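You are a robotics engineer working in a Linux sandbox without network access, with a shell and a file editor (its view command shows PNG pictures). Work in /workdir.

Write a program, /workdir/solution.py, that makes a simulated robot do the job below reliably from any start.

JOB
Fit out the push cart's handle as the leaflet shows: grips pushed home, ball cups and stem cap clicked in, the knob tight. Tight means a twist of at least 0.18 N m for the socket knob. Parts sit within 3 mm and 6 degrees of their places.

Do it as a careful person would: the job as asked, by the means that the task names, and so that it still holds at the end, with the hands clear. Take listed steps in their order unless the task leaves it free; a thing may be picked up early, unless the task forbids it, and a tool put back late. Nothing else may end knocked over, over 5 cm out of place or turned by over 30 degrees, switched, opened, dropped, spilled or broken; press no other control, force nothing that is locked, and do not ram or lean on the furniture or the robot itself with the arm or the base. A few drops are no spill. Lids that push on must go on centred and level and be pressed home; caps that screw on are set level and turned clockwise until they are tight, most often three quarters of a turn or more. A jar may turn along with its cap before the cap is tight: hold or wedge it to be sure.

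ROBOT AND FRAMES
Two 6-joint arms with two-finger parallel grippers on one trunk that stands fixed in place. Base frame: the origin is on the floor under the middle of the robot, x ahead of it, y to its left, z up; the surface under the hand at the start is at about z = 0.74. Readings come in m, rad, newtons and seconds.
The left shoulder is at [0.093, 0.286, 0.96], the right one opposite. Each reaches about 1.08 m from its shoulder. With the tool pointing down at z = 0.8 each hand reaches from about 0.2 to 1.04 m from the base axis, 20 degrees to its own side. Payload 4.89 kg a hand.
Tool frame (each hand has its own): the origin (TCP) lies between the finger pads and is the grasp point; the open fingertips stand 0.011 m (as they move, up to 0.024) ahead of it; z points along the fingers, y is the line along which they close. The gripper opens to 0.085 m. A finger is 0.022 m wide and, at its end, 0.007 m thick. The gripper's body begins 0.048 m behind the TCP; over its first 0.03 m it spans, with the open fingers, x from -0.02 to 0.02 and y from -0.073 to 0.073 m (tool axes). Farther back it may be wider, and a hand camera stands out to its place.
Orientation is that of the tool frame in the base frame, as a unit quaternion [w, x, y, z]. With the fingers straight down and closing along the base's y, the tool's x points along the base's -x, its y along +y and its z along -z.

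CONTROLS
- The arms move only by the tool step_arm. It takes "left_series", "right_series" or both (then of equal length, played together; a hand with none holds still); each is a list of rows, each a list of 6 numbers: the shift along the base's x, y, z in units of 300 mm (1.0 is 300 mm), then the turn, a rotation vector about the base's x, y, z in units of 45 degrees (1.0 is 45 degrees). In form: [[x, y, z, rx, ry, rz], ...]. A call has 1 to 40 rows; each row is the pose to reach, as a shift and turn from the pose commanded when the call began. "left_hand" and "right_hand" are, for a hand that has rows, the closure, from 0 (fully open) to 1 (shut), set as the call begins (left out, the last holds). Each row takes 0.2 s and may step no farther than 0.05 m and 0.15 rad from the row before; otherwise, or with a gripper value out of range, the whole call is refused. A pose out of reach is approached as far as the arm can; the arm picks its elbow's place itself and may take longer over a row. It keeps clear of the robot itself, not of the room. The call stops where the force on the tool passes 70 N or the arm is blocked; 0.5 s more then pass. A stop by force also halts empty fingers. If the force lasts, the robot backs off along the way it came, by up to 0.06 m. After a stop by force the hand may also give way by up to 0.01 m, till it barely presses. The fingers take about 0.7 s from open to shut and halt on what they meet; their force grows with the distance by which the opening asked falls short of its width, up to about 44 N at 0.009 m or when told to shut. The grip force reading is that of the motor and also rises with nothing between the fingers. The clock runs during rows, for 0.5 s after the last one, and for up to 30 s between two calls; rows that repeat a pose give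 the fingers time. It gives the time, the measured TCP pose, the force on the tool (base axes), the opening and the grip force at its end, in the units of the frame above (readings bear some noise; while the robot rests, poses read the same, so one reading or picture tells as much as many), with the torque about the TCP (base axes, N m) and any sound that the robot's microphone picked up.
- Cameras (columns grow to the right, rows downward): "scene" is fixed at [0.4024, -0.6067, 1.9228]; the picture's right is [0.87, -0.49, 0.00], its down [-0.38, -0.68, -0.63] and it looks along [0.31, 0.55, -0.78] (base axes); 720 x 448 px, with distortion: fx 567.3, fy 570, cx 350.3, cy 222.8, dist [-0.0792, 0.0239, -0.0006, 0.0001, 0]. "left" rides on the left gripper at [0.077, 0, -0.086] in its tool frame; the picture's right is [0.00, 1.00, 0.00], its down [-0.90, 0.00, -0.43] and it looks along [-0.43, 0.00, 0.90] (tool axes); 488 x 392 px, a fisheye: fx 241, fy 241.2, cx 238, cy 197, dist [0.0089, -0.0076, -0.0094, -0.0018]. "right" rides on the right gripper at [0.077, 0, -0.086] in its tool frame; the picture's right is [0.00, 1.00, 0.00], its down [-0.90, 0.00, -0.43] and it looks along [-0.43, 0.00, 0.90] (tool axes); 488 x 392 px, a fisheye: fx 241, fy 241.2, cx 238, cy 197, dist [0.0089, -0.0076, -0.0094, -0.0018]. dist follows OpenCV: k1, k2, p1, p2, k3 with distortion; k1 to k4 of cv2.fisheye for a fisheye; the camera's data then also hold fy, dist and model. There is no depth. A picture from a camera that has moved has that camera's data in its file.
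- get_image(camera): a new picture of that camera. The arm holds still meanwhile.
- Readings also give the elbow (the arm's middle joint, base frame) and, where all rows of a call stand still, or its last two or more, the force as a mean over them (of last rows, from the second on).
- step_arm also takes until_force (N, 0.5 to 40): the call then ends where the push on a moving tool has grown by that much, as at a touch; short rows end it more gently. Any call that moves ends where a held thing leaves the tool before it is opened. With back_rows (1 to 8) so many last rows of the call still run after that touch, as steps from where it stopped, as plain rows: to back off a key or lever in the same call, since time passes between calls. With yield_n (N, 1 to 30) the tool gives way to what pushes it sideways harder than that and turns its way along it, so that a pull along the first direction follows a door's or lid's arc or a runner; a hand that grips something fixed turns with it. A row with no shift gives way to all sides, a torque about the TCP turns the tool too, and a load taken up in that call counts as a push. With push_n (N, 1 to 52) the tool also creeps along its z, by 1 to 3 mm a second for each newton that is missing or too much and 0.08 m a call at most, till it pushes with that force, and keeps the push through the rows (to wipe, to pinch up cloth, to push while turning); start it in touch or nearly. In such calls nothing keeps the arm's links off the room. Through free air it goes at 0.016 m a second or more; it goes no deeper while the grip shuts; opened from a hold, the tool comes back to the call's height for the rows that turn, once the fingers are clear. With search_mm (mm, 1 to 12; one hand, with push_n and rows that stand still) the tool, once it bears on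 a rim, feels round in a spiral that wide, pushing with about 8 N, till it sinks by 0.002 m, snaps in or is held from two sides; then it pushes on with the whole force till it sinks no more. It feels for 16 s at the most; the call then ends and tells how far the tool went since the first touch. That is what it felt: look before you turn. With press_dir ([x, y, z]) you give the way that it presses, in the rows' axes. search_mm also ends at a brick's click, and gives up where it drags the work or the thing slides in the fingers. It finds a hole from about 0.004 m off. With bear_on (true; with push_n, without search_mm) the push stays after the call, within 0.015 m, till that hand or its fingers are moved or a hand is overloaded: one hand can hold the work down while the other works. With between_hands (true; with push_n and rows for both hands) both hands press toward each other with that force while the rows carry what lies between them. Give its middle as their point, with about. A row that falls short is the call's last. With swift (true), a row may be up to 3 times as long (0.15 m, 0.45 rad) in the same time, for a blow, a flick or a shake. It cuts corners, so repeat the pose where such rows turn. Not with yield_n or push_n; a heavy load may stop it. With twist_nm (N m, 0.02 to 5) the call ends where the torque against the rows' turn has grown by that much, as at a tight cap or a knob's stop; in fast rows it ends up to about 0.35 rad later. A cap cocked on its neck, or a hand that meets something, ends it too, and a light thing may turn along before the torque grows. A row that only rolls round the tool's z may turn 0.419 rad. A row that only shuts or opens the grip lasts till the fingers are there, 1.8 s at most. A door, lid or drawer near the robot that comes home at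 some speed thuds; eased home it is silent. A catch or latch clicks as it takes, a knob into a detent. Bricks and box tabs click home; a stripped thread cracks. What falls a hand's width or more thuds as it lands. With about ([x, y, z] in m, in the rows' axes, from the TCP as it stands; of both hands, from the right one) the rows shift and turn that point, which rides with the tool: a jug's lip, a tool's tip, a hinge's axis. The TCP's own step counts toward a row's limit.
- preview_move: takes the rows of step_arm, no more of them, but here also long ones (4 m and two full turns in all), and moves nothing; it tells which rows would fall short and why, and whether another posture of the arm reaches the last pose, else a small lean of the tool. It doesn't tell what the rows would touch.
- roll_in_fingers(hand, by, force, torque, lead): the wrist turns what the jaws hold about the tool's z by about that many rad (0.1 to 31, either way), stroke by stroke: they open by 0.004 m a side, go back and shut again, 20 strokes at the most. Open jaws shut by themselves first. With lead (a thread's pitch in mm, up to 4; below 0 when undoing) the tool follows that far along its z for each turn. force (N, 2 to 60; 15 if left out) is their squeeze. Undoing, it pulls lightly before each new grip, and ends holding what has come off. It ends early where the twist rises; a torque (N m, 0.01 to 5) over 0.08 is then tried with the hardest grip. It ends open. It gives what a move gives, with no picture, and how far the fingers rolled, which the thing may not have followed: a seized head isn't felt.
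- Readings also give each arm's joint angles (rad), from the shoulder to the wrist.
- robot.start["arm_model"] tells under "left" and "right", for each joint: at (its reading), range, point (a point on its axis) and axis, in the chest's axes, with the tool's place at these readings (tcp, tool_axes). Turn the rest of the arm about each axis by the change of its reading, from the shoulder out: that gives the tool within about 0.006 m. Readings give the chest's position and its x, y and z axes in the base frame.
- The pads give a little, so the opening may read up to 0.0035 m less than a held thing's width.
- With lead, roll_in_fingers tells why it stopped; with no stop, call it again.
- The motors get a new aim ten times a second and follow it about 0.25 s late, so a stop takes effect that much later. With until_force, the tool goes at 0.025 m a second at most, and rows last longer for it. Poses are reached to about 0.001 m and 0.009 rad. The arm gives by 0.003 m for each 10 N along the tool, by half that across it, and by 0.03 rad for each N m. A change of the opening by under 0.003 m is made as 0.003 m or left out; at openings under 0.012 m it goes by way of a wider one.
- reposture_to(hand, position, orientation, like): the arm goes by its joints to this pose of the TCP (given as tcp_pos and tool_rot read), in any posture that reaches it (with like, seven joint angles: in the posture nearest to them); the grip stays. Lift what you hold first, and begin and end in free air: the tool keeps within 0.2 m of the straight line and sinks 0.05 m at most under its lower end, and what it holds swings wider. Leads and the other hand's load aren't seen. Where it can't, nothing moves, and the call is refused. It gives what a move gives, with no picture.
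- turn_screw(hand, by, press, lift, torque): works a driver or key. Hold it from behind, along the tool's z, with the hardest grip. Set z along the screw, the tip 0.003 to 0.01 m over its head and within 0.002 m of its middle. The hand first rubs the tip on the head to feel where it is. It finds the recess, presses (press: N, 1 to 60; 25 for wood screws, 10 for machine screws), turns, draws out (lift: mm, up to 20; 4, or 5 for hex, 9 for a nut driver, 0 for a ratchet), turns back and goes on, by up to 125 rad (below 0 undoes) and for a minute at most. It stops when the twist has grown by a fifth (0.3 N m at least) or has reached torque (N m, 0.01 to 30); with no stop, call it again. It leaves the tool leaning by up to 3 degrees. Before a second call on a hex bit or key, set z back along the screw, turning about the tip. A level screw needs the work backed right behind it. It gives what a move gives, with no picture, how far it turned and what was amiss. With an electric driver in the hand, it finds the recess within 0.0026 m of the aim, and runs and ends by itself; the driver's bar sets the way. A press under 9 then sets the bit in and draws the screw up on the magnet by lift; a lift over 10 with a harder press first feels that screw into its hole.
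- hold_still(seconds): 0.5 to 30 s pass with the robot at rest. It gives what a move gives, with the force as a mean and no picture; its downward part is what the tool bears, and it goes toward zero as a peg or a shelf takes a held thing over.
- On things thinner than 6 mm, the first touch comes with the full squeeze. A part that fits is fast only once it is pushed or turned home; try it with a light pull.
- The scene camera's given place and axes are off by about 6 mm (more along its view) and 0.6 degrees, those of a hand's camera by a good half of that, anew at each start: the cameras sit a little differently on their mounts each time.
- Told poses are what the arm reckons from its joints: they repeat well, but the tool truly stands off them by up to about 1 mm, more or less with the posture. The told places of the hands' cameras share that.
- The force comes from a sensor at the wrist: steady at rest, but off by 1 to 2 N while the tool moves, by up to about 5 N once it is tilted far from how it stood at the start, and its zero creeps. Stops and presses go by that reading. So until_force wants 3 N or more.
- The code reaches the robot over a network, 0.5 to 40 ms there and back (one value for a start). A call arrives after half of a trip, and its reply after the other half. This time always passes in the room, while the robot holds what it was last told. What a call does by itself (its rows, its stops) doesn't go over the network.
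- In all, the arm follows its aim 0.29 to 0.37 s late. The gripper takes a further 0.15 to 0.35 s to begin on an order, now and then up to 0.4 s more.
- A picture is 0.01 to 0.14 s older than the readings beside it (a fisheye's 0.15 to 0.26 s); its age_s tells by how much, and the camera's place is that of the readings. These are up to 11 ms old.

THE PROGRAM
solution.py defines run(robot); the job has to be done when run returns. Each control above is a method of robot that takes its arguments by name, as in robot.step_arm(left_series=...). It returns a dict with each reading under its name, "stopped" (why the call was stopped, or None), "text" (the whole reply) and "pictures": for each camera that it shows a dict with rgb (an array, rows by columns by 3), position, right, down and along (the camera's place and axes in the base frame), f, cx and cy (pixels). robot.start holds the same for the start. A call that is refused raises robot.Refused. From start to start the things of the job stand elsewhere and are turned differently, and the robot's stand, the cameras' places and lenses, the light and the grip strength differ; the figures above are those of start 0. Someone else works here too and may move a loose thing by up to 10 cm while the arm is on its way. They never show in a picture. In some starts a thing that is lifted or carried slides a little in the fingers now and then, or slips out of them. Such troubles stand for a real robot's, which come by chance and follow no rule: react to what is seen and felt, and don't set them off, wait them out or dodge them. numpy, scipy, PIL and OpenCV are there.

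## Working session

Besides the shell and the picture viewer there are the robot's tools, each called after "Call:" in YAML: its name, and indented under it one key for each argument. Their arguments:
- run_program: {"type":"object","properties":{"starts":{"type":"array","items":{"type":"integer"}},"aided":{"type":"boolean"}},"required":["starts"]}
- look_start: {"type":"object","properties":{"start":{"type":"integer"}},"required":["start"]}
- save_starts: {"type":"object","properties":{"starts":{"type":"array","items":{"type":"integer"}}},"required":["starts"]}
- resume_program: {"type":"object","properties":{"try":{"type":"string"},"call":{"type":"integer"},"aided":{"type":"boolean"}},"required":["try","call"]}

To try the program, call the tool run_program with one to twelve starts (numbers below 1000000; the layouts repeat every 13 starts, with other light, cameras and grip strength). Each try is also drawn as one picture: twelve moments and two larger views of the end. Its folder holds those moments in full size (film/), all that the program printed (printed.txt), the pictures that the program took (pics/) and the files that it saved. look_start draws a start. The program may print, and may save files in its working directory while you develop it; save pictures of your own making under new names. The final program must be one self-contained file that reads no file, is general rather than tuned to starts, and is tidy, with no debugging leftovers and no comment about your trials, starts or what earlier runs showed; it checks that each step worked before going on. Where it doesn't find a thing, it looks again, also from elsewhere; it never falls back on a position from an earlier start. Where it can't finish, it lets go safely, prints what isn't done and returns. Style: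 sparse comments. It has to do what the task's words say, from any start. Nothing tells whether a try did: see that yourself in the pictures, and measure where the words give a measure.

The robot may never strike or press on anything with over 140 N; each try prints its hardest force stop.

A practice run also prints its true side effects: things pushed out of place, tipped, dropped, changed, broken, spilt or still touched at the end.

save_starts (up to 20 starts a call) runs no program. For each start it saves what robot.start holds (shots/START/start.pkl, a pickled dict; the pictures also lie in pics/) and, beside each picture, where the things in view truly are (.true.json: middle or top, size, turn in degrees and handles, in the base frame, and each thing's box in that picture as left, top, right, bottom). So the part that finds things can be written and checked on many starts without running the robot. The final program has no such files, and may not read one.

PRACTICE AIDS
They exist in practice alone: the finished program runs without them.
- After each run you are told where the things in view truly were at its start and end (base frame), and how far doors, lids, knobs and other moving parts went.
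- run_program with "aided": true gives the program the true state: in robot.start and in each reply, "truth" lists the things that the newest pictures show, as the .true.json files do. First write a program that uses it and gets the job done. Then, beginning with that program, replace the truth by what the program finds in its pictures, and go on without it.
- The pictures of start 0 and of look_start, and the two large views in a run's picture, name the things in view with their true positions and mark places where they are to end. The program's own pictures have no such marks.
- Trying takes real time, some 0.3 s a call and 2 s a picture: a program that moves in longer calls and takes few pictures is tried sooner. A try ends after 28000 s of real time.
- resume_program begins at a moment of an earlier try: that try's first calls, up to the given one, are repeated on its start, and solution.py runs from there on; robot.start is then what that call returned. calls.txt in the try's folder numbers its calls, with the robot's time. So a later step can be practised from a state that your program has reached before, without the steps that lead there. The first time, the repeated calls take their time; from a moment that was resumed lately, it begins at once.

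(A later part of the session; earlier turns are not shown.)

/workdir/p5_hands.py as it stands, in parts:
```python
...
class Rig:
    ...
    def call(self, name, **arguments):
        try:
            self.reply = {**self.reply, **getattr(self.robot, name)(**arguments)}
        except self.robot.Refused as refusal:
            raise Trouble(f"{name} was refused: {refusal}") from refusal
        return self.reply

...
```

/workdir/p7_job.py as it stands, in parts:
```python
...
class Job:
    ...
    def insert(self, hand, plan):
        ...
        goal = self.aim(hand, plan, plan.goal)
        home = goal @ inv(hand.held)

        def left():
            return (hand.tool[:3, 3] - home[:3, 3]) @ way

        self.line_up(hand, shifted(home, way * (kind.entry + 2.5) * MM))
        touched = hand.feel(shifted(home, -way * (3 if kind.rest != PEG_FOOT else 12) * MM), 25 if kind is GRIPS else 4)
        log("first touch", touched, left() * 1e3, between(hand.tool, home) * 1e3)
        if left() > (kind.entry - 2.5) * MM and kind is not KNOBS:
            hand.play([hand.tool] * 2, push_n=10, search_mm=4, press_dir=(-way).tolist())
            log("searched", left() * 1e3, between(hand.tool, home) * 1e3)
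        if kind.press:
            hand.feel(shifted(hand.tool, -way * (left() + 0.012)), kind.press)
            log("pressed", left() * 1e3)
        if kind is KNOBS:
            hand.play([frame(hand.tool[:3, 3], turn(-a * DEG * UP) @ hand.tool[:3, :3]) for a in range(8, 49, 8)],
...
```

```bash
cd /workdir && for s in 3 5 6 0; do echo "######## $s"; grep -E "=====|TROUBLE|NO PLAN|heard|first touch|searched|pressed|seated|> held|turned" runs/008_start$s/printed.txt | sed -E 's/([0-9]\.[0-9]{2})[0-9]+/\1/g; s/ +/ /g; s/ > //' | awk '/=====/{printf "\n"} {printf "%s; ", $0}' | sed 's/=====//; s/first touch/T/g' | cut -c1-330; echo; done
```

```text
######## 3

 foam grip left 8.5 0.69; held [-2.13 -0.09 5.27 0.18 73.17 5.49] [0.73, 0.99, 0.98]; T True 32.60 [ 0.45 -32.61 -1.11 -2.19 -1.11 -8.95]; seated [-1.2 33.17 0.53 -5.36 0.97 8.94] 0.39; 
 foam grip right 7.4 0.56; held [-2.64 0.07 5.55 0.08 49.24 -1.12] [0.68, 1.0, 1.0]; T False -2.46 [-0.18 -2.47 1.37 -4.39 2.68 -5.02]; seated [ 0.14 1.86 -2.1 1.15 -2.39 5.03] 0.54; 
 stem cap left 3.0 1.23; held [ -0.66 -0.24 0.24 0.14 -83.72 0. ] [1.0, 0.98, 1.0]; T True 1.35 [-0.35 0.02 -1.36 -0.85 4.76 -3.69];  | heard: snap; pressed -2.24; seated [ 0.22 -0.3 -0.75 0.8 -9.23 1.76] 1.0; 
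 ball cup left 2.9 1.31; held [ 0.81 -0.22 -0.5 -0.35 18.85 0. ] [0.89, 1.0, 1.0]; T True 1.99 [-0.33 0.43 -2. -1.01 5.03 -1.19];  | heard: snap; pressed 0.39; seated [ 0.21 -0.12 0.08 0.39 1.73 -0.8 ] 0.97; 
 ball cup left 2.8 1.29; held [ 0.67 -0.03 -0.45 -0.58 16.27 0. ] [0.94, 1.0, 1.0]; T True 2.21 [-0.5 0.13 -2.21 3.11 2.53 2.38];  | heard: snap; pressed 0.01; seated [ 0.45 -0.08 -0.19 2. 4.49 1.61] 0.87; 
 ball cup left 2.9 1.28; held [ 0.44 -0.09 -0.37 -0.51 14.8 -0. ] [0.97, 1.0, 1.0]; T True 7.79 [-0.42 -0.26 -7.8 -2.75 -2.3 -3.4 ];  | the left tool went since the T: [-0.00, -0.00, 0.00]; searched 2.49 [ 0.78 0.44 -2.5 -6.59 14.36 -3.46];  | heard: snap; pressed 0.69; seated [ 0.5 0.19 0.14 10.57 -5.7 3.39] 0.95; 
 golf ball left 8.8 0.78; TROUBLE the golf ball is not where it was; 
 golf ball left 8.8 0.78; held [ 0.37 -0.11 -0.84 -0.11 11.95 0. ] [0.88, 1.0, 0.12]; TROUBLE the golf ball is no longer in the fingers; 
 golf ball left 3.4 2.16; TROUBLE the golf ball is not where it was; 
 golf ball left 3.4 2.16; TROUBLE the golf ball is not where it was; 
 golf ball left 3.4 2.16; TROUBLE the golf ball is not where it was; 
 golf ball left 9.4 1.01; held [ -0.13 -0.07 -0.37 0.07 -19.1 0. ] [0.92, 1.0, 0.0]; TROUBLE the golf ball is no longer in the fingers; 
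 lid left 1.5 3.09; held [ 1.15 -0.17 -2.03 3.76 -2.13 0.03] [0.86, 0.48, 1.0]; T True 7.76 [ 0.43 0.28 -7.77 -3.28 6.69 -2.56];  | the left tool went since the T: [0.00, 0.00, -0.00]; searched 1.96 [ -0.67 -0.82 -1.97 -13.31 -9.59 -20.29]; seated [ 0.36 0.81 0.04 1.91 23.6 20.14] 0.81; 
 golf tee right 8.9 0.9; held [ -2.09 0.8 2.26 -5.65 -12.87 -0. ] [0.92, 1.0, 0.79]; T True -3.03 [-0.61 -0.35 3.04 2.01 4.4 -0.44]; seated [ 0.11 -0.55 -3.46 -2.53 -6.96 0.44] 0.87; 
 golf tee right 7.4 1.0; held [-0.83 0.14 1.19 1.6 16.23 0. ] [0.94, 1.0, 0.62]; T True -3.04 [ 0.01 -0.24 3.04 0.04 -5.08 -0.79]; seated [-0.69 -0.14 -3.17 -0.69 2.78 0.78] 0.88; 
 golf tee right 7.7 1.12; held [ 0.47 0.05 0.62 2.39 32.41 0. ] [0.84, 1.0, 0.54]; T True -2.24 [-0.46 -0.7 2.24 -4.16 -3.48 -1.91]; seated [ 0.13 0.86 -2.29 3.52 1.78 1.91] 0.88; 
 pencil right 8.0 0.53; held [ -1.68 0.26 0.6 -0.33 -21.98 -0. ] [0.89, 0.73, 0.96]; T True -1.85 [-0.2 -0.01 1.85 -2.45 1.51 0.97]; seated [ 0.74 0.23 -2.37 5.83 -0.42 -0.98] 0.93; 
 brush right 5.1 1.86; held [ 0.01 -0.2 -0.26 5.34 6.84 -0. ] [0.8, 0.58, 1.0]; T True -1.09 [ 0.01 -0.39 1.09 -1.9 9.35 2.03]; seated [ 0.57 1.75 0.56 -1.07 0.97 -2.03] 0.87; 
 drink holder left 15.0 0.44; held [-0.13 0.9 0.14 -4.1 4.59 -6.75] [0.91, 0.72, 0.91]; T True 1.89 [-0.43 0.46 -1.89 -0.13 -0.6 -0.8 ]; seated [ -0.64 -1.79 1.05 -44.83 -0.57 0.79] 0.9; 
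 umbrella socket right 4.9 0.8; held [ 0.46 0.25 -2.4 5.48 -156.97 -8.99] [0.72, 0.8, 0.94]; T True 9.37 [ 0.24 0.29 -9.38 7.33 2.95 -1.01]; seated [ 0.05 -0.67 1.91 -0.75 3.75 1.02] 0.77; NO PLAN knob; 
 umbrella tube right 15.0 0.16; held [ 0.26 -0.34 -0. 6.4 5.36 -0. ] [0.72, 1.0, 0.66]; T True 1.00 [-0.48 -0.19 -1.01 0.77 -0.29 -0.17]; seated [ 0.98 0.03 -0.31 -3.24 -0.14 0.17] 0.79; 

######## 5

 foam grip left 8.5 0.73; held [-2.34 0.39 6.3 0.01 72.6 -2.35] [0.65, 0.99, 0.99]; TROUBLE the part left the fingers; 
 foam grip right 7.6 0.47; TROUBLE the foam grip is not where it was; 
 foam grip right 7.6 0.45; held [-2.76 0.14 7.1 0.04 70.17 1.63] [0.66, 1.0, 1.0]; TROUBLE the part left the fingers; 
 stem cap left 3.0 1.2; held [ -0.62 0.08 0.16 0.38 -78.79 0. ] [0.93, 0.99, 1.0]; T True 1.96 [-0.17 0.06 -1.96 -1.5 6.82 -1.43];  | heard: snap; pressed -2.03; seated [ 0.49 -0.64 -0.91 2.18 -12.9 3.4 ] 1.0; 
 ball cup left 2.9 1.26; held [ 0.08 0.32 -0.86 -1.76 21.67 -0. ] [0.85, 0.99, 1.0]; T True 7.91 [ 0.01 0.17 -7.91 1.52 -5.03 -0.44];  | the left tool went since the T: [-0.00, 0.00, 0.00]; searched 2.21 [ 0.61 0.17 -2.21 1.49 9.07 -12.65];  | heard: snap; pressed 0.51; seated [ 0.54 -0.3 -0.1 2.98 -4.07 12.63] 0.91; 
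 ball cup left 2.7 1.36; held [ 0.11 0.29 -0.79 -1.36 14.78 0. ] [0.91, 0.99, 1.0]; T True 2.62 [-0.12 -0.13 -2.62 -4.14 1.35 -0.17];  | heard: snap; pressed 1.02; seated [-0.03 0.13 0.34 2.25 4.63 0.16] 0.92; 
 ball cup left 2.9 1.31; held [ 0.14 0.19 -0.54 2.44 11.04 0. ] [0.94, 1.0, 1.0]; T True 7.90 [-0.23 0.14 -7.9 2.02 1.24 1.22];  | the left tool went since the T: [-0.00, -0.00, 0.00]; searched 2.20 [ 0.87 0.64 -2.2 -9.92 15.22 -10.86];  | heard: snap; pressed 0.50; seated [ 0.59 -0.05 0.32 7.39 -7.86 12.82] 0.98; 
 golf ball left 7.7 0.24; held [ -1.72 0.09 -7.38 0.02 -20.19 -0. ] [0.55, 1.0, 0.73]; T False -1.43 [-0.06 0.33 1.43 -1.57 -2.67 -2.09]; seated [ 0.54 -0.38 -1.34 1.84 2.3 2.09] 0.94; 
 golf ball left 2.7 2.09; held [-0.4 0.15 -0.28 -0.04 -0.78 0. ] [0.9, 1.0, 0.11]; TROUBLE the golf ball is no longer in the fingers; 
 golf ball left 8.0 0.22; held [-0.07 0.23 -0.15 0.06 -3.43 -0. ] [0.97, 1.0, 0.76]; T True 0.87 [-0.26 0.54 -0.87 2.36 -1.21 -0.89]; seated [ 0.29 -0.3 0.86 -2.33 1.01 0.89] 1.0; 
 lid left 6.0 0.94; held [ 0.11 0.22 4.13 -7.7 -15.35 4.32] [0.7, 0.63, 1.0]; T True 0.03 [-0.19 0.42 -0.03 -2.43 0.71 0.02]; seated [ 0.83 0.2 -0.88 -17.15 -7.38 -0. ] 0.94; 
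 golf tee right 8.0 1.15; held [ -1.02 0.69 0.98 -4.87 -15.59 -0. ] [0.89, 1.0, 0.72]; T True -1.58 [-0.72 -0.4 1.58 -4.07 5.52 -3.06]; seated [ 2.23 0.1 -1.21 -13.11 -3. 3.1 ] 0.94; 
 golf tee right 8.5 1.17; held [-1.22 0.35 1.45 -1.67 16.55 -0. ] [0.83, 1.0, 0.41]; T True -1.77 [ 0.28 -0.35 1.77 -0.27 1.24 -1.75]; seated [ 0.4 -0.82 -2.26 -1.58 -13.04 1.75] 0.94; 
 golf tee right 6.6 1.05; held [-0.73 0.14 1.97 0.85 12.74 0. ] [0.92, 1.0, 0.48]; T True -2.92 [-0.46 -0.19 2.93 3.84 0.89 1.67]; seated [ 0.61 -0.54 -3.22 1.35 6.6 -1.66] 0.87; 
 pencil right 8.0 0.54; held [ -3.03 0.25 2.57 -0.3 -34.13 0. ] [0.84, 0.71, 0.97]; T True -2.84 [-0.43 0.07 2.84 1.36 4.96 -0.93]; seated [ 0.13 -0.21 -2.06 2.23 -5.36 0.92] 0.98; 
 brush right 6.8 1.45; held [-1.66 0.38 1.52 -1.51 -5.32 -0. ] [0.76, 1.0, 1.0]; T True -1.79 [-0.41 0.14 1.79 -5.07 1.03 -1.42]; seated [-0.62 -0.04 -1.5 8.06 1.8 1.41] 0.79; 
 drink holder left 15.0 0.45; held [-0.46 0.69 0.33 1.34 4.33 -8.64] [0.87, 0.72, 0.91]; T True 1.24 [-0.48 -0.39 -1.24 8.27 5.91 2.83]; seated [ 0.03 -1.08 1.2 -47.08 -0.06 -2.69] 0.92; 
 umbrella socket right 3.9 1.04; held [ 0.2 0.29 -2.09 5.91 -158.93 -4.97] [0.72, 0.81, 1.0]; T True 10.43 [ 0.1 0.33 -10.44 1.79 -2.87 -4.97]; seated [ -0.61 -0.72 2.88 8.16 -14.79 4.96] 0.72; NO PLAN knob; 
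 umbrella tube right 15.0 0.13; held [-0.19 0.18 1.62 3.43 13.83 0. ] [0.79, 1.0, 0.79]; T True 0.67 [-0.27 0.06 -0.67 -5. 0.81 2.78]; seated [ 0.76 0.24 -0.32 -3.46 2.99 -2.79] 0.73; 

######## 6

 foam grip left 7.1 1.26; held [ 0.95 0.22 9.99 -0.08 -16.38 0.56] [0.86, 1.0, 1.0]; T True 41.95 [ 0.36 -41.96 -2.12 -3.54 0.91 -1.76]; seated [ 0.32 42.88 1.22 4.63 -0.93 1.76] 0.37; 
 foam grip right 3.9 1.93; held [ 0.27 0.39 9.98 0.37 19.7 -2.67] [0.88, 0.63, 0.99]; TROUBLE the part left the fingers; 
 stem cap left 3.0 1.21; held [ -0.81 0.05 1.11 0.32 -56.77 0. ] [0.88, 0.99, 1.0]; T True 0.97 [-0.42 0.07 -0.97 0.42 1.51 2.29];  | heard: snap; pressed -1.02; seated [ 0.52 -0.13 -1.27 4.17 -2.25 -2.35] 0.98; 
 ball cup left 2.9 1.26; held [-0.18 0.07 0.02 -1.37 9.27 0. ] [0.91, 1.0, 1.0]; T True 1.93 [-0.03 -0. -1.93 -1.77 -4.17 -5.2 ];  | heard: snap; pressed 0.23; seated [ 0.31 -0.27 0.02 0.62 6.45 5.2 ] 0.98; 
 ball cup left 2.9 1.52; held [ 0.18 0.03 0.27 -0.21 20.26 0. ] [0.92, 0.99, 1.0]; T True 1.86 [-0.19 0.11 -1.87 0.46 0.21 -0.55];  | heard: snap; pressed 0.86; seated [ 0.35 -0.11 -0.33 -0.85 5.27 2.56] 0.94; 
 ball cup left 2.9 1.66; held [-0.1 0.14 -0.57 1.3 17.08 -0. ] [0.97, 0.99, 1.0]; T True 2.63 [ 0.27 0.3 -2.64 -0.77 -4.8 8.71];  | heard: snap; pressed 1.13; seated [ 0.24 -0.03 0.41 0.29 6.39 -8.7 ] 0.98; 
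 golf ball left 6.9 0.3; held [ 0.22 -0.08 0.11 0.04 -6.34 -0. ] [0.89, 1.0, 0.65]; T True -0.25 [-0.09 0.25 0.26 -4.38 -2.98 2.57]; seated [ 0.7 -0.76 -1.4 4.58 2.9 -2.57] 0.82; 
 golf ball left 2.7 2.04; TROUBLE the golf ball is not where it was; 
 golf ball left 2.7 2.04; held [ -0.14 0.01 0.25 -0.03 -14.32 0. ] [0.89, 1.0, 0.08]; TROUBLE the golf ball is no longer in the fingers; 
 golf ball left 7.9 0.68; TROUBLE the golf ball is not where it was; 
 golf ball left 7.9 0.68; TROUBLE the golf ball is not where it was; 
 golf ball left 7.9 0.68; TROUBLE the golf ball is not where it was; 
 lid left 6.0 0.93; held [ 0.3 -0.09 -0.08 -2.65 -1.69 3.57] [0.82, 0.62, 1.0]; T True 6.81 [ 0.23 -0.74 -6.82 -2.41 2.55 0.11];  | the left tool went since the T: [0.00, -0.00, -0.00]; searched -0.08 [-0.27 0.86 0.08 6.11 -3.05 5.76]; seated [ 0.19 -0.87 -0.01 -19.66 -4.08 -5.8 ] 0.86; 
 golf tee right 8.3 0.92; held [ 0.82 0.45 -1.35 -2.04 2.73 0. ] [0.91, 1.0, 0.48]; T True -0.35 [-0.15 0.24 0.35 -5.44 1.7 -0.11]; seated [0.9 0.46 0.43 9.19 1.57 0.1 ] 0.94; 
 golf tee right 8.1 1.19; held [ -6.27 0.62 2.91 -3.15 -94.7 -0. ] [0.85, 1.0, 0.62]; T True 19.42 [ -0.17 -0.29 -19.43 4.12 -1.43 -0.42];  | the right tool went since the T: [0.00, 0.00, -0.00]; searched 14.82 [ -3.67 -2.39 -14.83 -10.02 -1.98 -6.72]; seated [-1.12 3.65 14.24 6.25 0.92 6.63] 0.52; 
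 golf tee right 8.1 0.92; held [ 2.7 -0. -1.49 2.47 35.15 0. ] [0.91, 1.0, 0.49]; T True -0.29 [-0.44 -0.2 0.29 -5.85 1.59 -3.03]; seated [ 0.41 0.46 0.26 5.3 -3.15 3.03] 0.91; 
 pencil right 7.1 0.52; held [-0.76 0.71 0.99 -3.47 -9.91 0. ] [0.93, 0.76, 0.71]; T True -1.98 [-0.03 0.19 1.99 1.04 -3.51 -3.76]; seated [-0.5 -0.13 -1.41 -1.34 3.06 3.76] 0.96; 
 brush right 7.1 0.78; held [ -1.11 -0.11 -0.46 4.48 -13.58 -0. ] [0.79, 1.0, 0.99]; T True -0.47 [ 0.13 -0.26 0.47 0.41 0.1 -7.46]; seated [-0.67 -0.74 -0.06 2.35 -0.08 7.46] 0.84; 
 drink holder left 15.0 0.38; held [-0.5 1.05 0.49 -7.16 4.43 -3.15] [0.9, 0.72, 0.94]; T True 25.22 [ -0.77 0.27 -25.23 -4.61 -2.61 -1.22];  | the left tool went since the T: [-0.00, 0.00, -0.00]; searched 22.22 [ -0.07 -7.43 -22.23 31.47 -22.73 -63.18]; seated [ -2.06 7.88 25.44 -35.2 17.96 63.04] 0.22; 
 umbrella socket right 4.6 0.79; held [ 0.6 0.74 -1.04 -8.13 -3.77 -3.29] [0.69, 0.78, 0.9]; T True 1.86 [-0.22 -0.28 -1.87 -3.37 -0.38 -2.93]; seated [-0.02 0.08 2.26 1.19 -6.39 2.94] 0.78; NO PLAN knob; 
 umbrella tube right 15.0 0.17; held [-0.09 -0.03 1.02 4.53 10.42 0. ] [0.82, 1.0, 0.46]; T True 0.81 [-0.52 -0.15 -0.81 0.94 -1.24 1.67]; seated [ 0.61 -0.28 0.38 -4.4 0.04 -1.67] 0.77; 

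######## 0

 foam grip left 8.5 0.77; held [-5.83 -0.19 7.64 -0.1 32.99 3.04] [0.77, 1.0, 0.98]; T True 27.74 [ 0.4 -27.75 -0.18 3.57 0.68 -0.54]; seated [-0.54 29.1 0.01 -7.2 -0.75 0.54] 0.33; 
 foam grip left 8.5 0.68; held [-3.81 -0. 6.7 0.13 78.93 4.95] [0.69, 1.0, 1.0]; T True 26.38 [ 0.15 26.38 -3.58 23.16 10.43 9.46]; seated [ 3.68 -29.92 6.07 -12.23 -10.75 -9.52] 0.39; 
 stem cap left 3.0 1.21; held [ -0.48 0.02 0.15 0.23 -58.44 0. ] [0.9, 0.99, 1.0];  | heard: snap; T True 0.14 [-0.38 0.06 -0.15 0.9 4.18 -1.26]; pressed 0.14; seated [ 0.24 -0.26 -0.72 -0.16 -0.62 1.27] 1.0; 
 ball cup left 2.9 1.26; held [ 0.53 -0.01 -0.48 3.1 16.56 -0. ] [0.9, 1.0, 1.0]; T True 1.81 [-0.15 0.3 -1.81 0.64 -0.53 3.24];  | heard: snap; pressed 0.01; seated [-0.06 -0.09 -0.44 1.83 7.3 -3.23] 0.96; 
 ball cup left 2.8 1.27; held [-0.09 0. -0.35 -0.04 17.43 0. ] [0.92, 1.0, 1.0]; T True 2.58 [-0.35 -0. -2.59 -0.32 5.18 5.98];  | heard: snap; pressed 0.98; seated [ 0.49 -0.35 0.02 0.79 -0.39 -5.99] 0.95; 
 ball cup left 2.9 1.29; held [ 0.1 -0.04 -0.05 0.29 11.59 -0. ] [0.92, 1.0, 1.0]; T True 2.07 [-0.66 0.19 -2.08 -3.34 0.93 4.19];  | heard: snap; pressed 0.47; seated [-0.02 0.41 0.51 4.93 3.52 -4.21] 0.98; 
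 golf ball left 6.8 0.37; held [ -0.26 -0.08 -0.26 0.08 -10.02 0. ] [0.88, 1.0, 0.75]; T True 0.84 [ 0.03 0.12 -0.85 5.66 3.44 -3.09]; seated [ 0.04 -0.5 0.07 -5.69 -3.78 3.08] 0.9; 
 golf ball left 2.7 2.1; held [ 0.11 -0.16 -0.76 0.05 -1.09 -0. ] [0.92, 1.0, 0.15]; TROUBLE the golf ball is no longer in the fingers; 
 golf ball left 7.7 0.51; held [ 0.42 -0.01 -0.51 0.06 -10.64 -0. ] [0.86, 1.0, 0.81]; T True 0.61 [-0.18 0.65 -0.61 -1.68 4.51 -0.1 ]; seated [ 0.12 -0.79 0.18 1.69 -4.64 0.1 ] 1.0; 
 lid left 6.0 0.95; held [ 0.35 0.06 -0.63 -2.56 -7.32 1.16] [0.75, 0.62, 1.0]; T True 0.51 [-0.53 0.31 -0.52 -0.06 1.11 3.88]; seated [ 0.36 -0.05 -0.6 -10.44 -9.97 -3.87] 0.92; 
 golf tee right 7.1 1.33; held [ 7.12 -0.13 0.92 2.82 89.32 0. ] [0.82, 0.53, 0.87]; T True 16.40 [ -0.49 0.38 -16.41 -2.39 -1.4 -2.59]; seated [-0.82 -0.86 15. 6.54 -0.3 2.6 ] 0.25; 
 golf tee right 7.5 1.22; held [-0.2 -0.39 1.27 6.72 33.88 -0. ] [0.91, 1.0, 0.17]; TROUBLE the golf tee is no longer in the fingers; 
 golf tee left 8.8 0.71; TROUBLE the golf tee is not where it was; 
 golf tee left 8.8 0.71; TROUBLE the golf tee is not where it was; 
 golf tee left 8.8 0.71; TROUBLE the golf tee is not where it was; 
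 pencil right 7.0 0.65; held [ -2.33 -0.1 1.56 3.93 -31.2 0. ] [0.75, 0.69, 0.91]; T True 19.49 [ 0.51 -0.12 -19.49 -1. -4.64 -3.38];  | the right tool went since the T: [0.00, 0.0, -0.02]; searched -2.50 [-0.69 -0.02 2.51 -2.54 21.68 -3.25]; seated [ 2.51 -0.32 -2.23 -0.34 -21.78 3.28] 0.94; 
 brush right 7.5 0.84; held [ 0.04 -0.03 -0.37 2.69 2.99 -0. ] [0.75, 1.0, 1.0]; T True -1.13 [ 0.01 0.13 1.14 -4.89 0.92 1.62]; seated [-0.28 0.03 -0.84 7.35 0.57 -1.62] 0.8; 
 drink holder left 15.0 0.32; held [ -0.68 0.57 0.42 0.51 8.09 -12.82] [0.86, 0.71, 0.91]; T True 2.36 [-0.34 0.65 -2.37 -0.14 0.61 1.34]; seated [ -0.57 -1.74 0.97 -44.94 1.64 -1.33] 0.9; 
 umbrella socket right 9.7 0.84; held [ 1.89 0.22 7.27 -1.2 119.07 -2.9 ] [0.62, 0.8, 1.0]; T False -0.95 [-0.01 -0.06 0.95 -1.9 1.04 5.03]; seated [-0.8 -1.64 3.38 6.28 -8.54 -5.02] 0.72; 
 knob right 10.4 0.58; held [ 0.49 0.35 -0.07 -0.19 16.41 -3.2 ] [0.63, 0.99, 1.0]; T True 7.94 [-0.45 -0.68 -7.94 -2.39 -2.91 -7.51]; turned 7.64; seated [ 0.58 0.4 7.34 0.04 -2.34 -834.3 ] 0.75; 
 umbrella tube right 15.0 0.14; held [ 0.42 -0.26 0.71 5.84 13.85 0. ] [0.73, 1.0, 0.61]; T True 0.62 [ 0.01 -0.27 -0.62 1.78 -0.08 -5.08]; seated [ 0.84 -0.47 -0.67 -8.1 5.62 5.09] 0.76; 
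```

```bash
cd /workdir && awk '/STATE/{c++} c==2' runs/008_start3/printed.txt | cut -c1-200 | tail -18;  awk '/STATE/{c++} /STATE.*knob/{k=1} /STATE.*tube/{k=0} k' runs/008_start0/printed.txt | cut -c1-200
```

```text
   > sighted foam grip [ 0.07 -0.09  0.06  0.    0.   -5.67] 0.78
41 step r 1  t 76.5 [0.6405, -0.043, 0.8039] F [0.0, -0.5, 0.3] M [0.07, 0.01, 0.01] w 0.0493 0.1
42 step r 4 {'until_force': 6} t 78.6 [0.6398, -0.0422, 0.7685] F [-0.1, -0.4, -0.1] M [0.03, -0.01, 0.01] w 0.0493 0.1
43 step r 1 {'right_hand': 0.67} t 79.9 [0.6399, -0.0422, 0.7685] F [0.0, -0.2, 0.2] M [0.01, -0.01, 0.01] w 0.0304 5.0
   > grasp miss [-0.06 -0.04 -0.19 -6.2  -6.36  3.19] 0.0304
44 step r 3  t 81.1 [0.6398, -0.042, 0.7923] F [-0.1, 0.1, -0.4] M [-0.04, 0.01, -0.01] w 0.0304 5.3
45 step r 14  t 84.6 [0.7528, -0.1558, 0.8056] F [0.2, -0.2, -0.6] M [0.0, 0.04, 0.01] w 0.0304 5.1
46 look right
   > held [-2.64  0.07  5.55  0.08 49.24 -1.12] [0.68, 1.0, 1.0]
   > console [0. 0. 0. 0. 0. 0.] 0.0
47 step r 2  t 85.8 [0.7524, -0.1518, 0.8091] F [0.5, 0.2, -0.6] M [-0.05, 0.06, 0.0] w 0.0304 5.1
   > line up [-0.2625, 0.2923, 0.0624] [-1.57 -5.88 -2.45]
48 step r 22 {'until_force': 25} t 90.8 [0.7527, -0.0449, 0.8077] F [1.5, -1.2, -2.0] M [0.02, -0.01, 0.03] w 0.0328 14.0
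   > first touch False -2.4683600985718064 [-0.18 -2.47  1.37 -4.39  2.68 -5.02]
49 step r 1 {'right_hand': 0.54} t 92.1 [0.7528, -0.0449, 0.8088] F [0.4, 0.1, -0.1] M [-0.02, 0.07, 0.0] w 0.0397 0.0
50 step r 6  t 93.9 [0.7525, -0.0451, 0.8537] F [0.4, 0.3, 0.2] M [-0.05, 0.06, 0.0] w 0.0397 0.0
51 look right
   > seated [ 0.14  1.86 -2.1   1.15 -2.39  5.03] 0.54
STATE 261 knob
   > ===== knob right 10.4 0.58
262 step r 14 {'right_hand': 0.45} t 425.5 [0.6485, -0.0362, 0.8018] F [0.8, 0.3, 0.2] M [-0.07, 0.15, 0.01] w 0.0476 0.0
263 look right
   > sighted knob [ 1.97  0.53 -0.    0.    0.   30.01] 0.71
264 step r 1  t 426.4 [0.6507, -0.0365, 0.7966] F [1.4, 0.3, 0.1] M [-0.08, 0.21, 0.02] w 0.0476 0.1
265 step r 3 {'until_force': 6} t 428.0 [0.6506, -0.035, 0.7723] F [0.8, 0.2, 0.1] M [-0.07, 0.13, 0.01] w 0.0476 0.1
266 step r 1 {'right_hand': 1.0} t 430.1 [0.6505, -0.0351, 0.7724] F [1.0, 0.0, 0.3] M [-0.04, 0.17, -0.01] w 0.0316 43.6
   > grasp miss [ 0.2  -0.77  0.07  1.86 -1.19  0.45] 0.0316
267 step r 3  t 431.3 [0.6502, -0.0351, 0.7966] F [1.2, 0.5, -0.9] M [-0.11, 0.19, -0.01] w 0.0316 43.3
268 step r 22  t 436.7 [0.854, -0.0405, 0.8525] F [1.3, 0.4, 0.2] M [-0.07, 0.22, 0.01] w 0.0316 44.2
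269 look right
   > held [ 0.49  0.35 -0.07 -0.19 16.41 -3.2 ] [0.63, 0.99, 1.0]
   > console [0.04 0.38 0.02 0.   0.   0.  ] 0.7
270 step r 2  t 437.9 [0.8537, -0.0405, 0.8458] F [1.2, 0.7, 0.0] M [-0.12, 0.18, 0.01] w 0.0316 44.1
   > line up [0.0025, -0.2855, 0.2421] [-3.8 -1.5 -7.5]
271 step r 4 {'until_force': 4} t 439.1 [0.8541, -0.0394, 0.841] F [0.5, -0.1, 1.7] M [0.0, 0.15, -0.04] w 0.0316 43.8
   | stopped in row 3 (right hand): touch
   > first touch True 7.94286344766526 [-0.45 -0.68 -7.94 -2.39 -2.91 -7.51]
272 step r 6 {'push_n': 6, 'twist_nm': 0.25} t 441.0 [0.855, -0.039, 0.8407] F [3.7, 3.8, 6.2] M [0.07, 0.08, 0.03] w 0.0316 43.3
   > turned 7.6428634476652935
273 step r 1  t 441.8 [0.855, -0.039, 0.8407] F [6.7, 3.9, 3.6] M [0.07, 0.13, 0.04] w 0.0316 43.5
   > eased 7.6428634476652935
274 step r 1 {'right_hand': 0.56} t 443.4 [0.855, -0.039, 0.8407] F [0.9, 0.5, 0.2] M [-0.09, 0.15, 0.0] w 0.0372 0.1
275 step r 6  t 445.3 [0.854, -0.0401, 0.8832] F [1.0, 0.4, -0.2] M [-0.07, 0.16, -0.02] w 0.0372 0.0
276 look right
   > seated [   0.58    0.4     7.34    0.04   -2.34 -834.3 ] 0.75
```

```bash
cd /workdir && cat > ov.py <<'E'
import sys,cv2,glob,numpy as np
# ov.py run:call[,call..] ...   tiles the overlays
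ims=[]
crop=True
for a in sys.argv[1:]:
    if a=='full': crop=False; continue
    r,c=a.split(':')
    for n in c.split(','):
        for f in sorted(glob.glob(f'/workdir/runs/{r.replace("_","_start")}/d{int(n):03d}_*.jpg')):
            im=cv2.imread(f)
            im=im[90:590,238:738] if crop else cv2.resize(im,None,fx=.62,fy=.62,interpolation=cv2.INTER_AREA)
            im=np.ascontiguousarray(im); cv2.putText(im,r+' '+f.split('/')[-1][1:-4],(4,16),0,.55,(0,255,0),2); ims.append(im)
n=3 if len(ims)>4 or len(ims)==3 else 2
ims+=[ims[0]*0]*(-len(ims)%n)
cv2.imwrite('/workdir/v/a.png',np.vstack([np.hstack(ims[i:i+n]) for i in range(0,len(ims),n)]))
E
for s in 3 5 6 0; do echo $s; grep -B1 -E "> held" runs/008_start$s/printed.txt | grep look | awk '{printf "%s ",$1}'; echo; done; python3 ov.py 008_3:32,46,51 008_6:32 008_0:32; ls runs/008_start3 | head -20
```

```text
3
32 46 60 77 94 109 127 143 153 170 183 198 212 227 243 259 274 
5
32 49 64 81 98 115 131 146 156 170 184 197 212 227 240 256 272 285 
6
33 49 64 79 98 113 130 147 164 181 196 212 225 239 255 273 286 
0
32 46 59 74 91 108 123 138 148 164 178 191 209 225 241 256 269 284 
calls.txt
d026_take.jpg
d032_aim.jpg
d037_done.jpg
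d040_take.jpg
d046_aim.jpg
d051_done.jpg
d054_take.jpg
d060_aim.jpg
d069_done.jpg
d071_take.jpg
d077_aim.jpg
d086_done.jpg
d088_take.jpg
d094_aim.jpg
d101_done.jpg
d103_take.jpg
d109_aim.jpg
d117_done.jpg
d119_take.jpg
```

View /workdir/v/a.png

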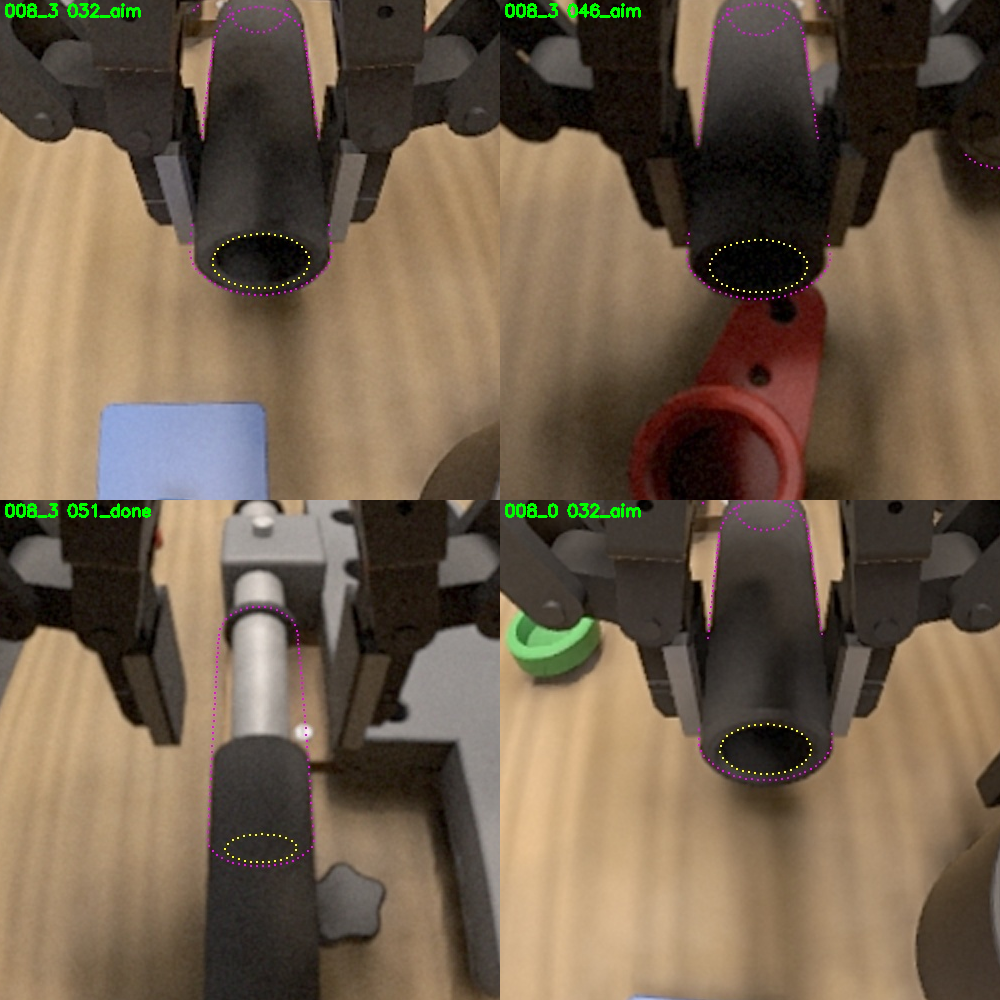

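```bash
cd /workdir && python3 ov.py 008_6:196,255 008_0:191,209,256 008_3:259,127,143 008_5:156
```

```text
(no output)
```

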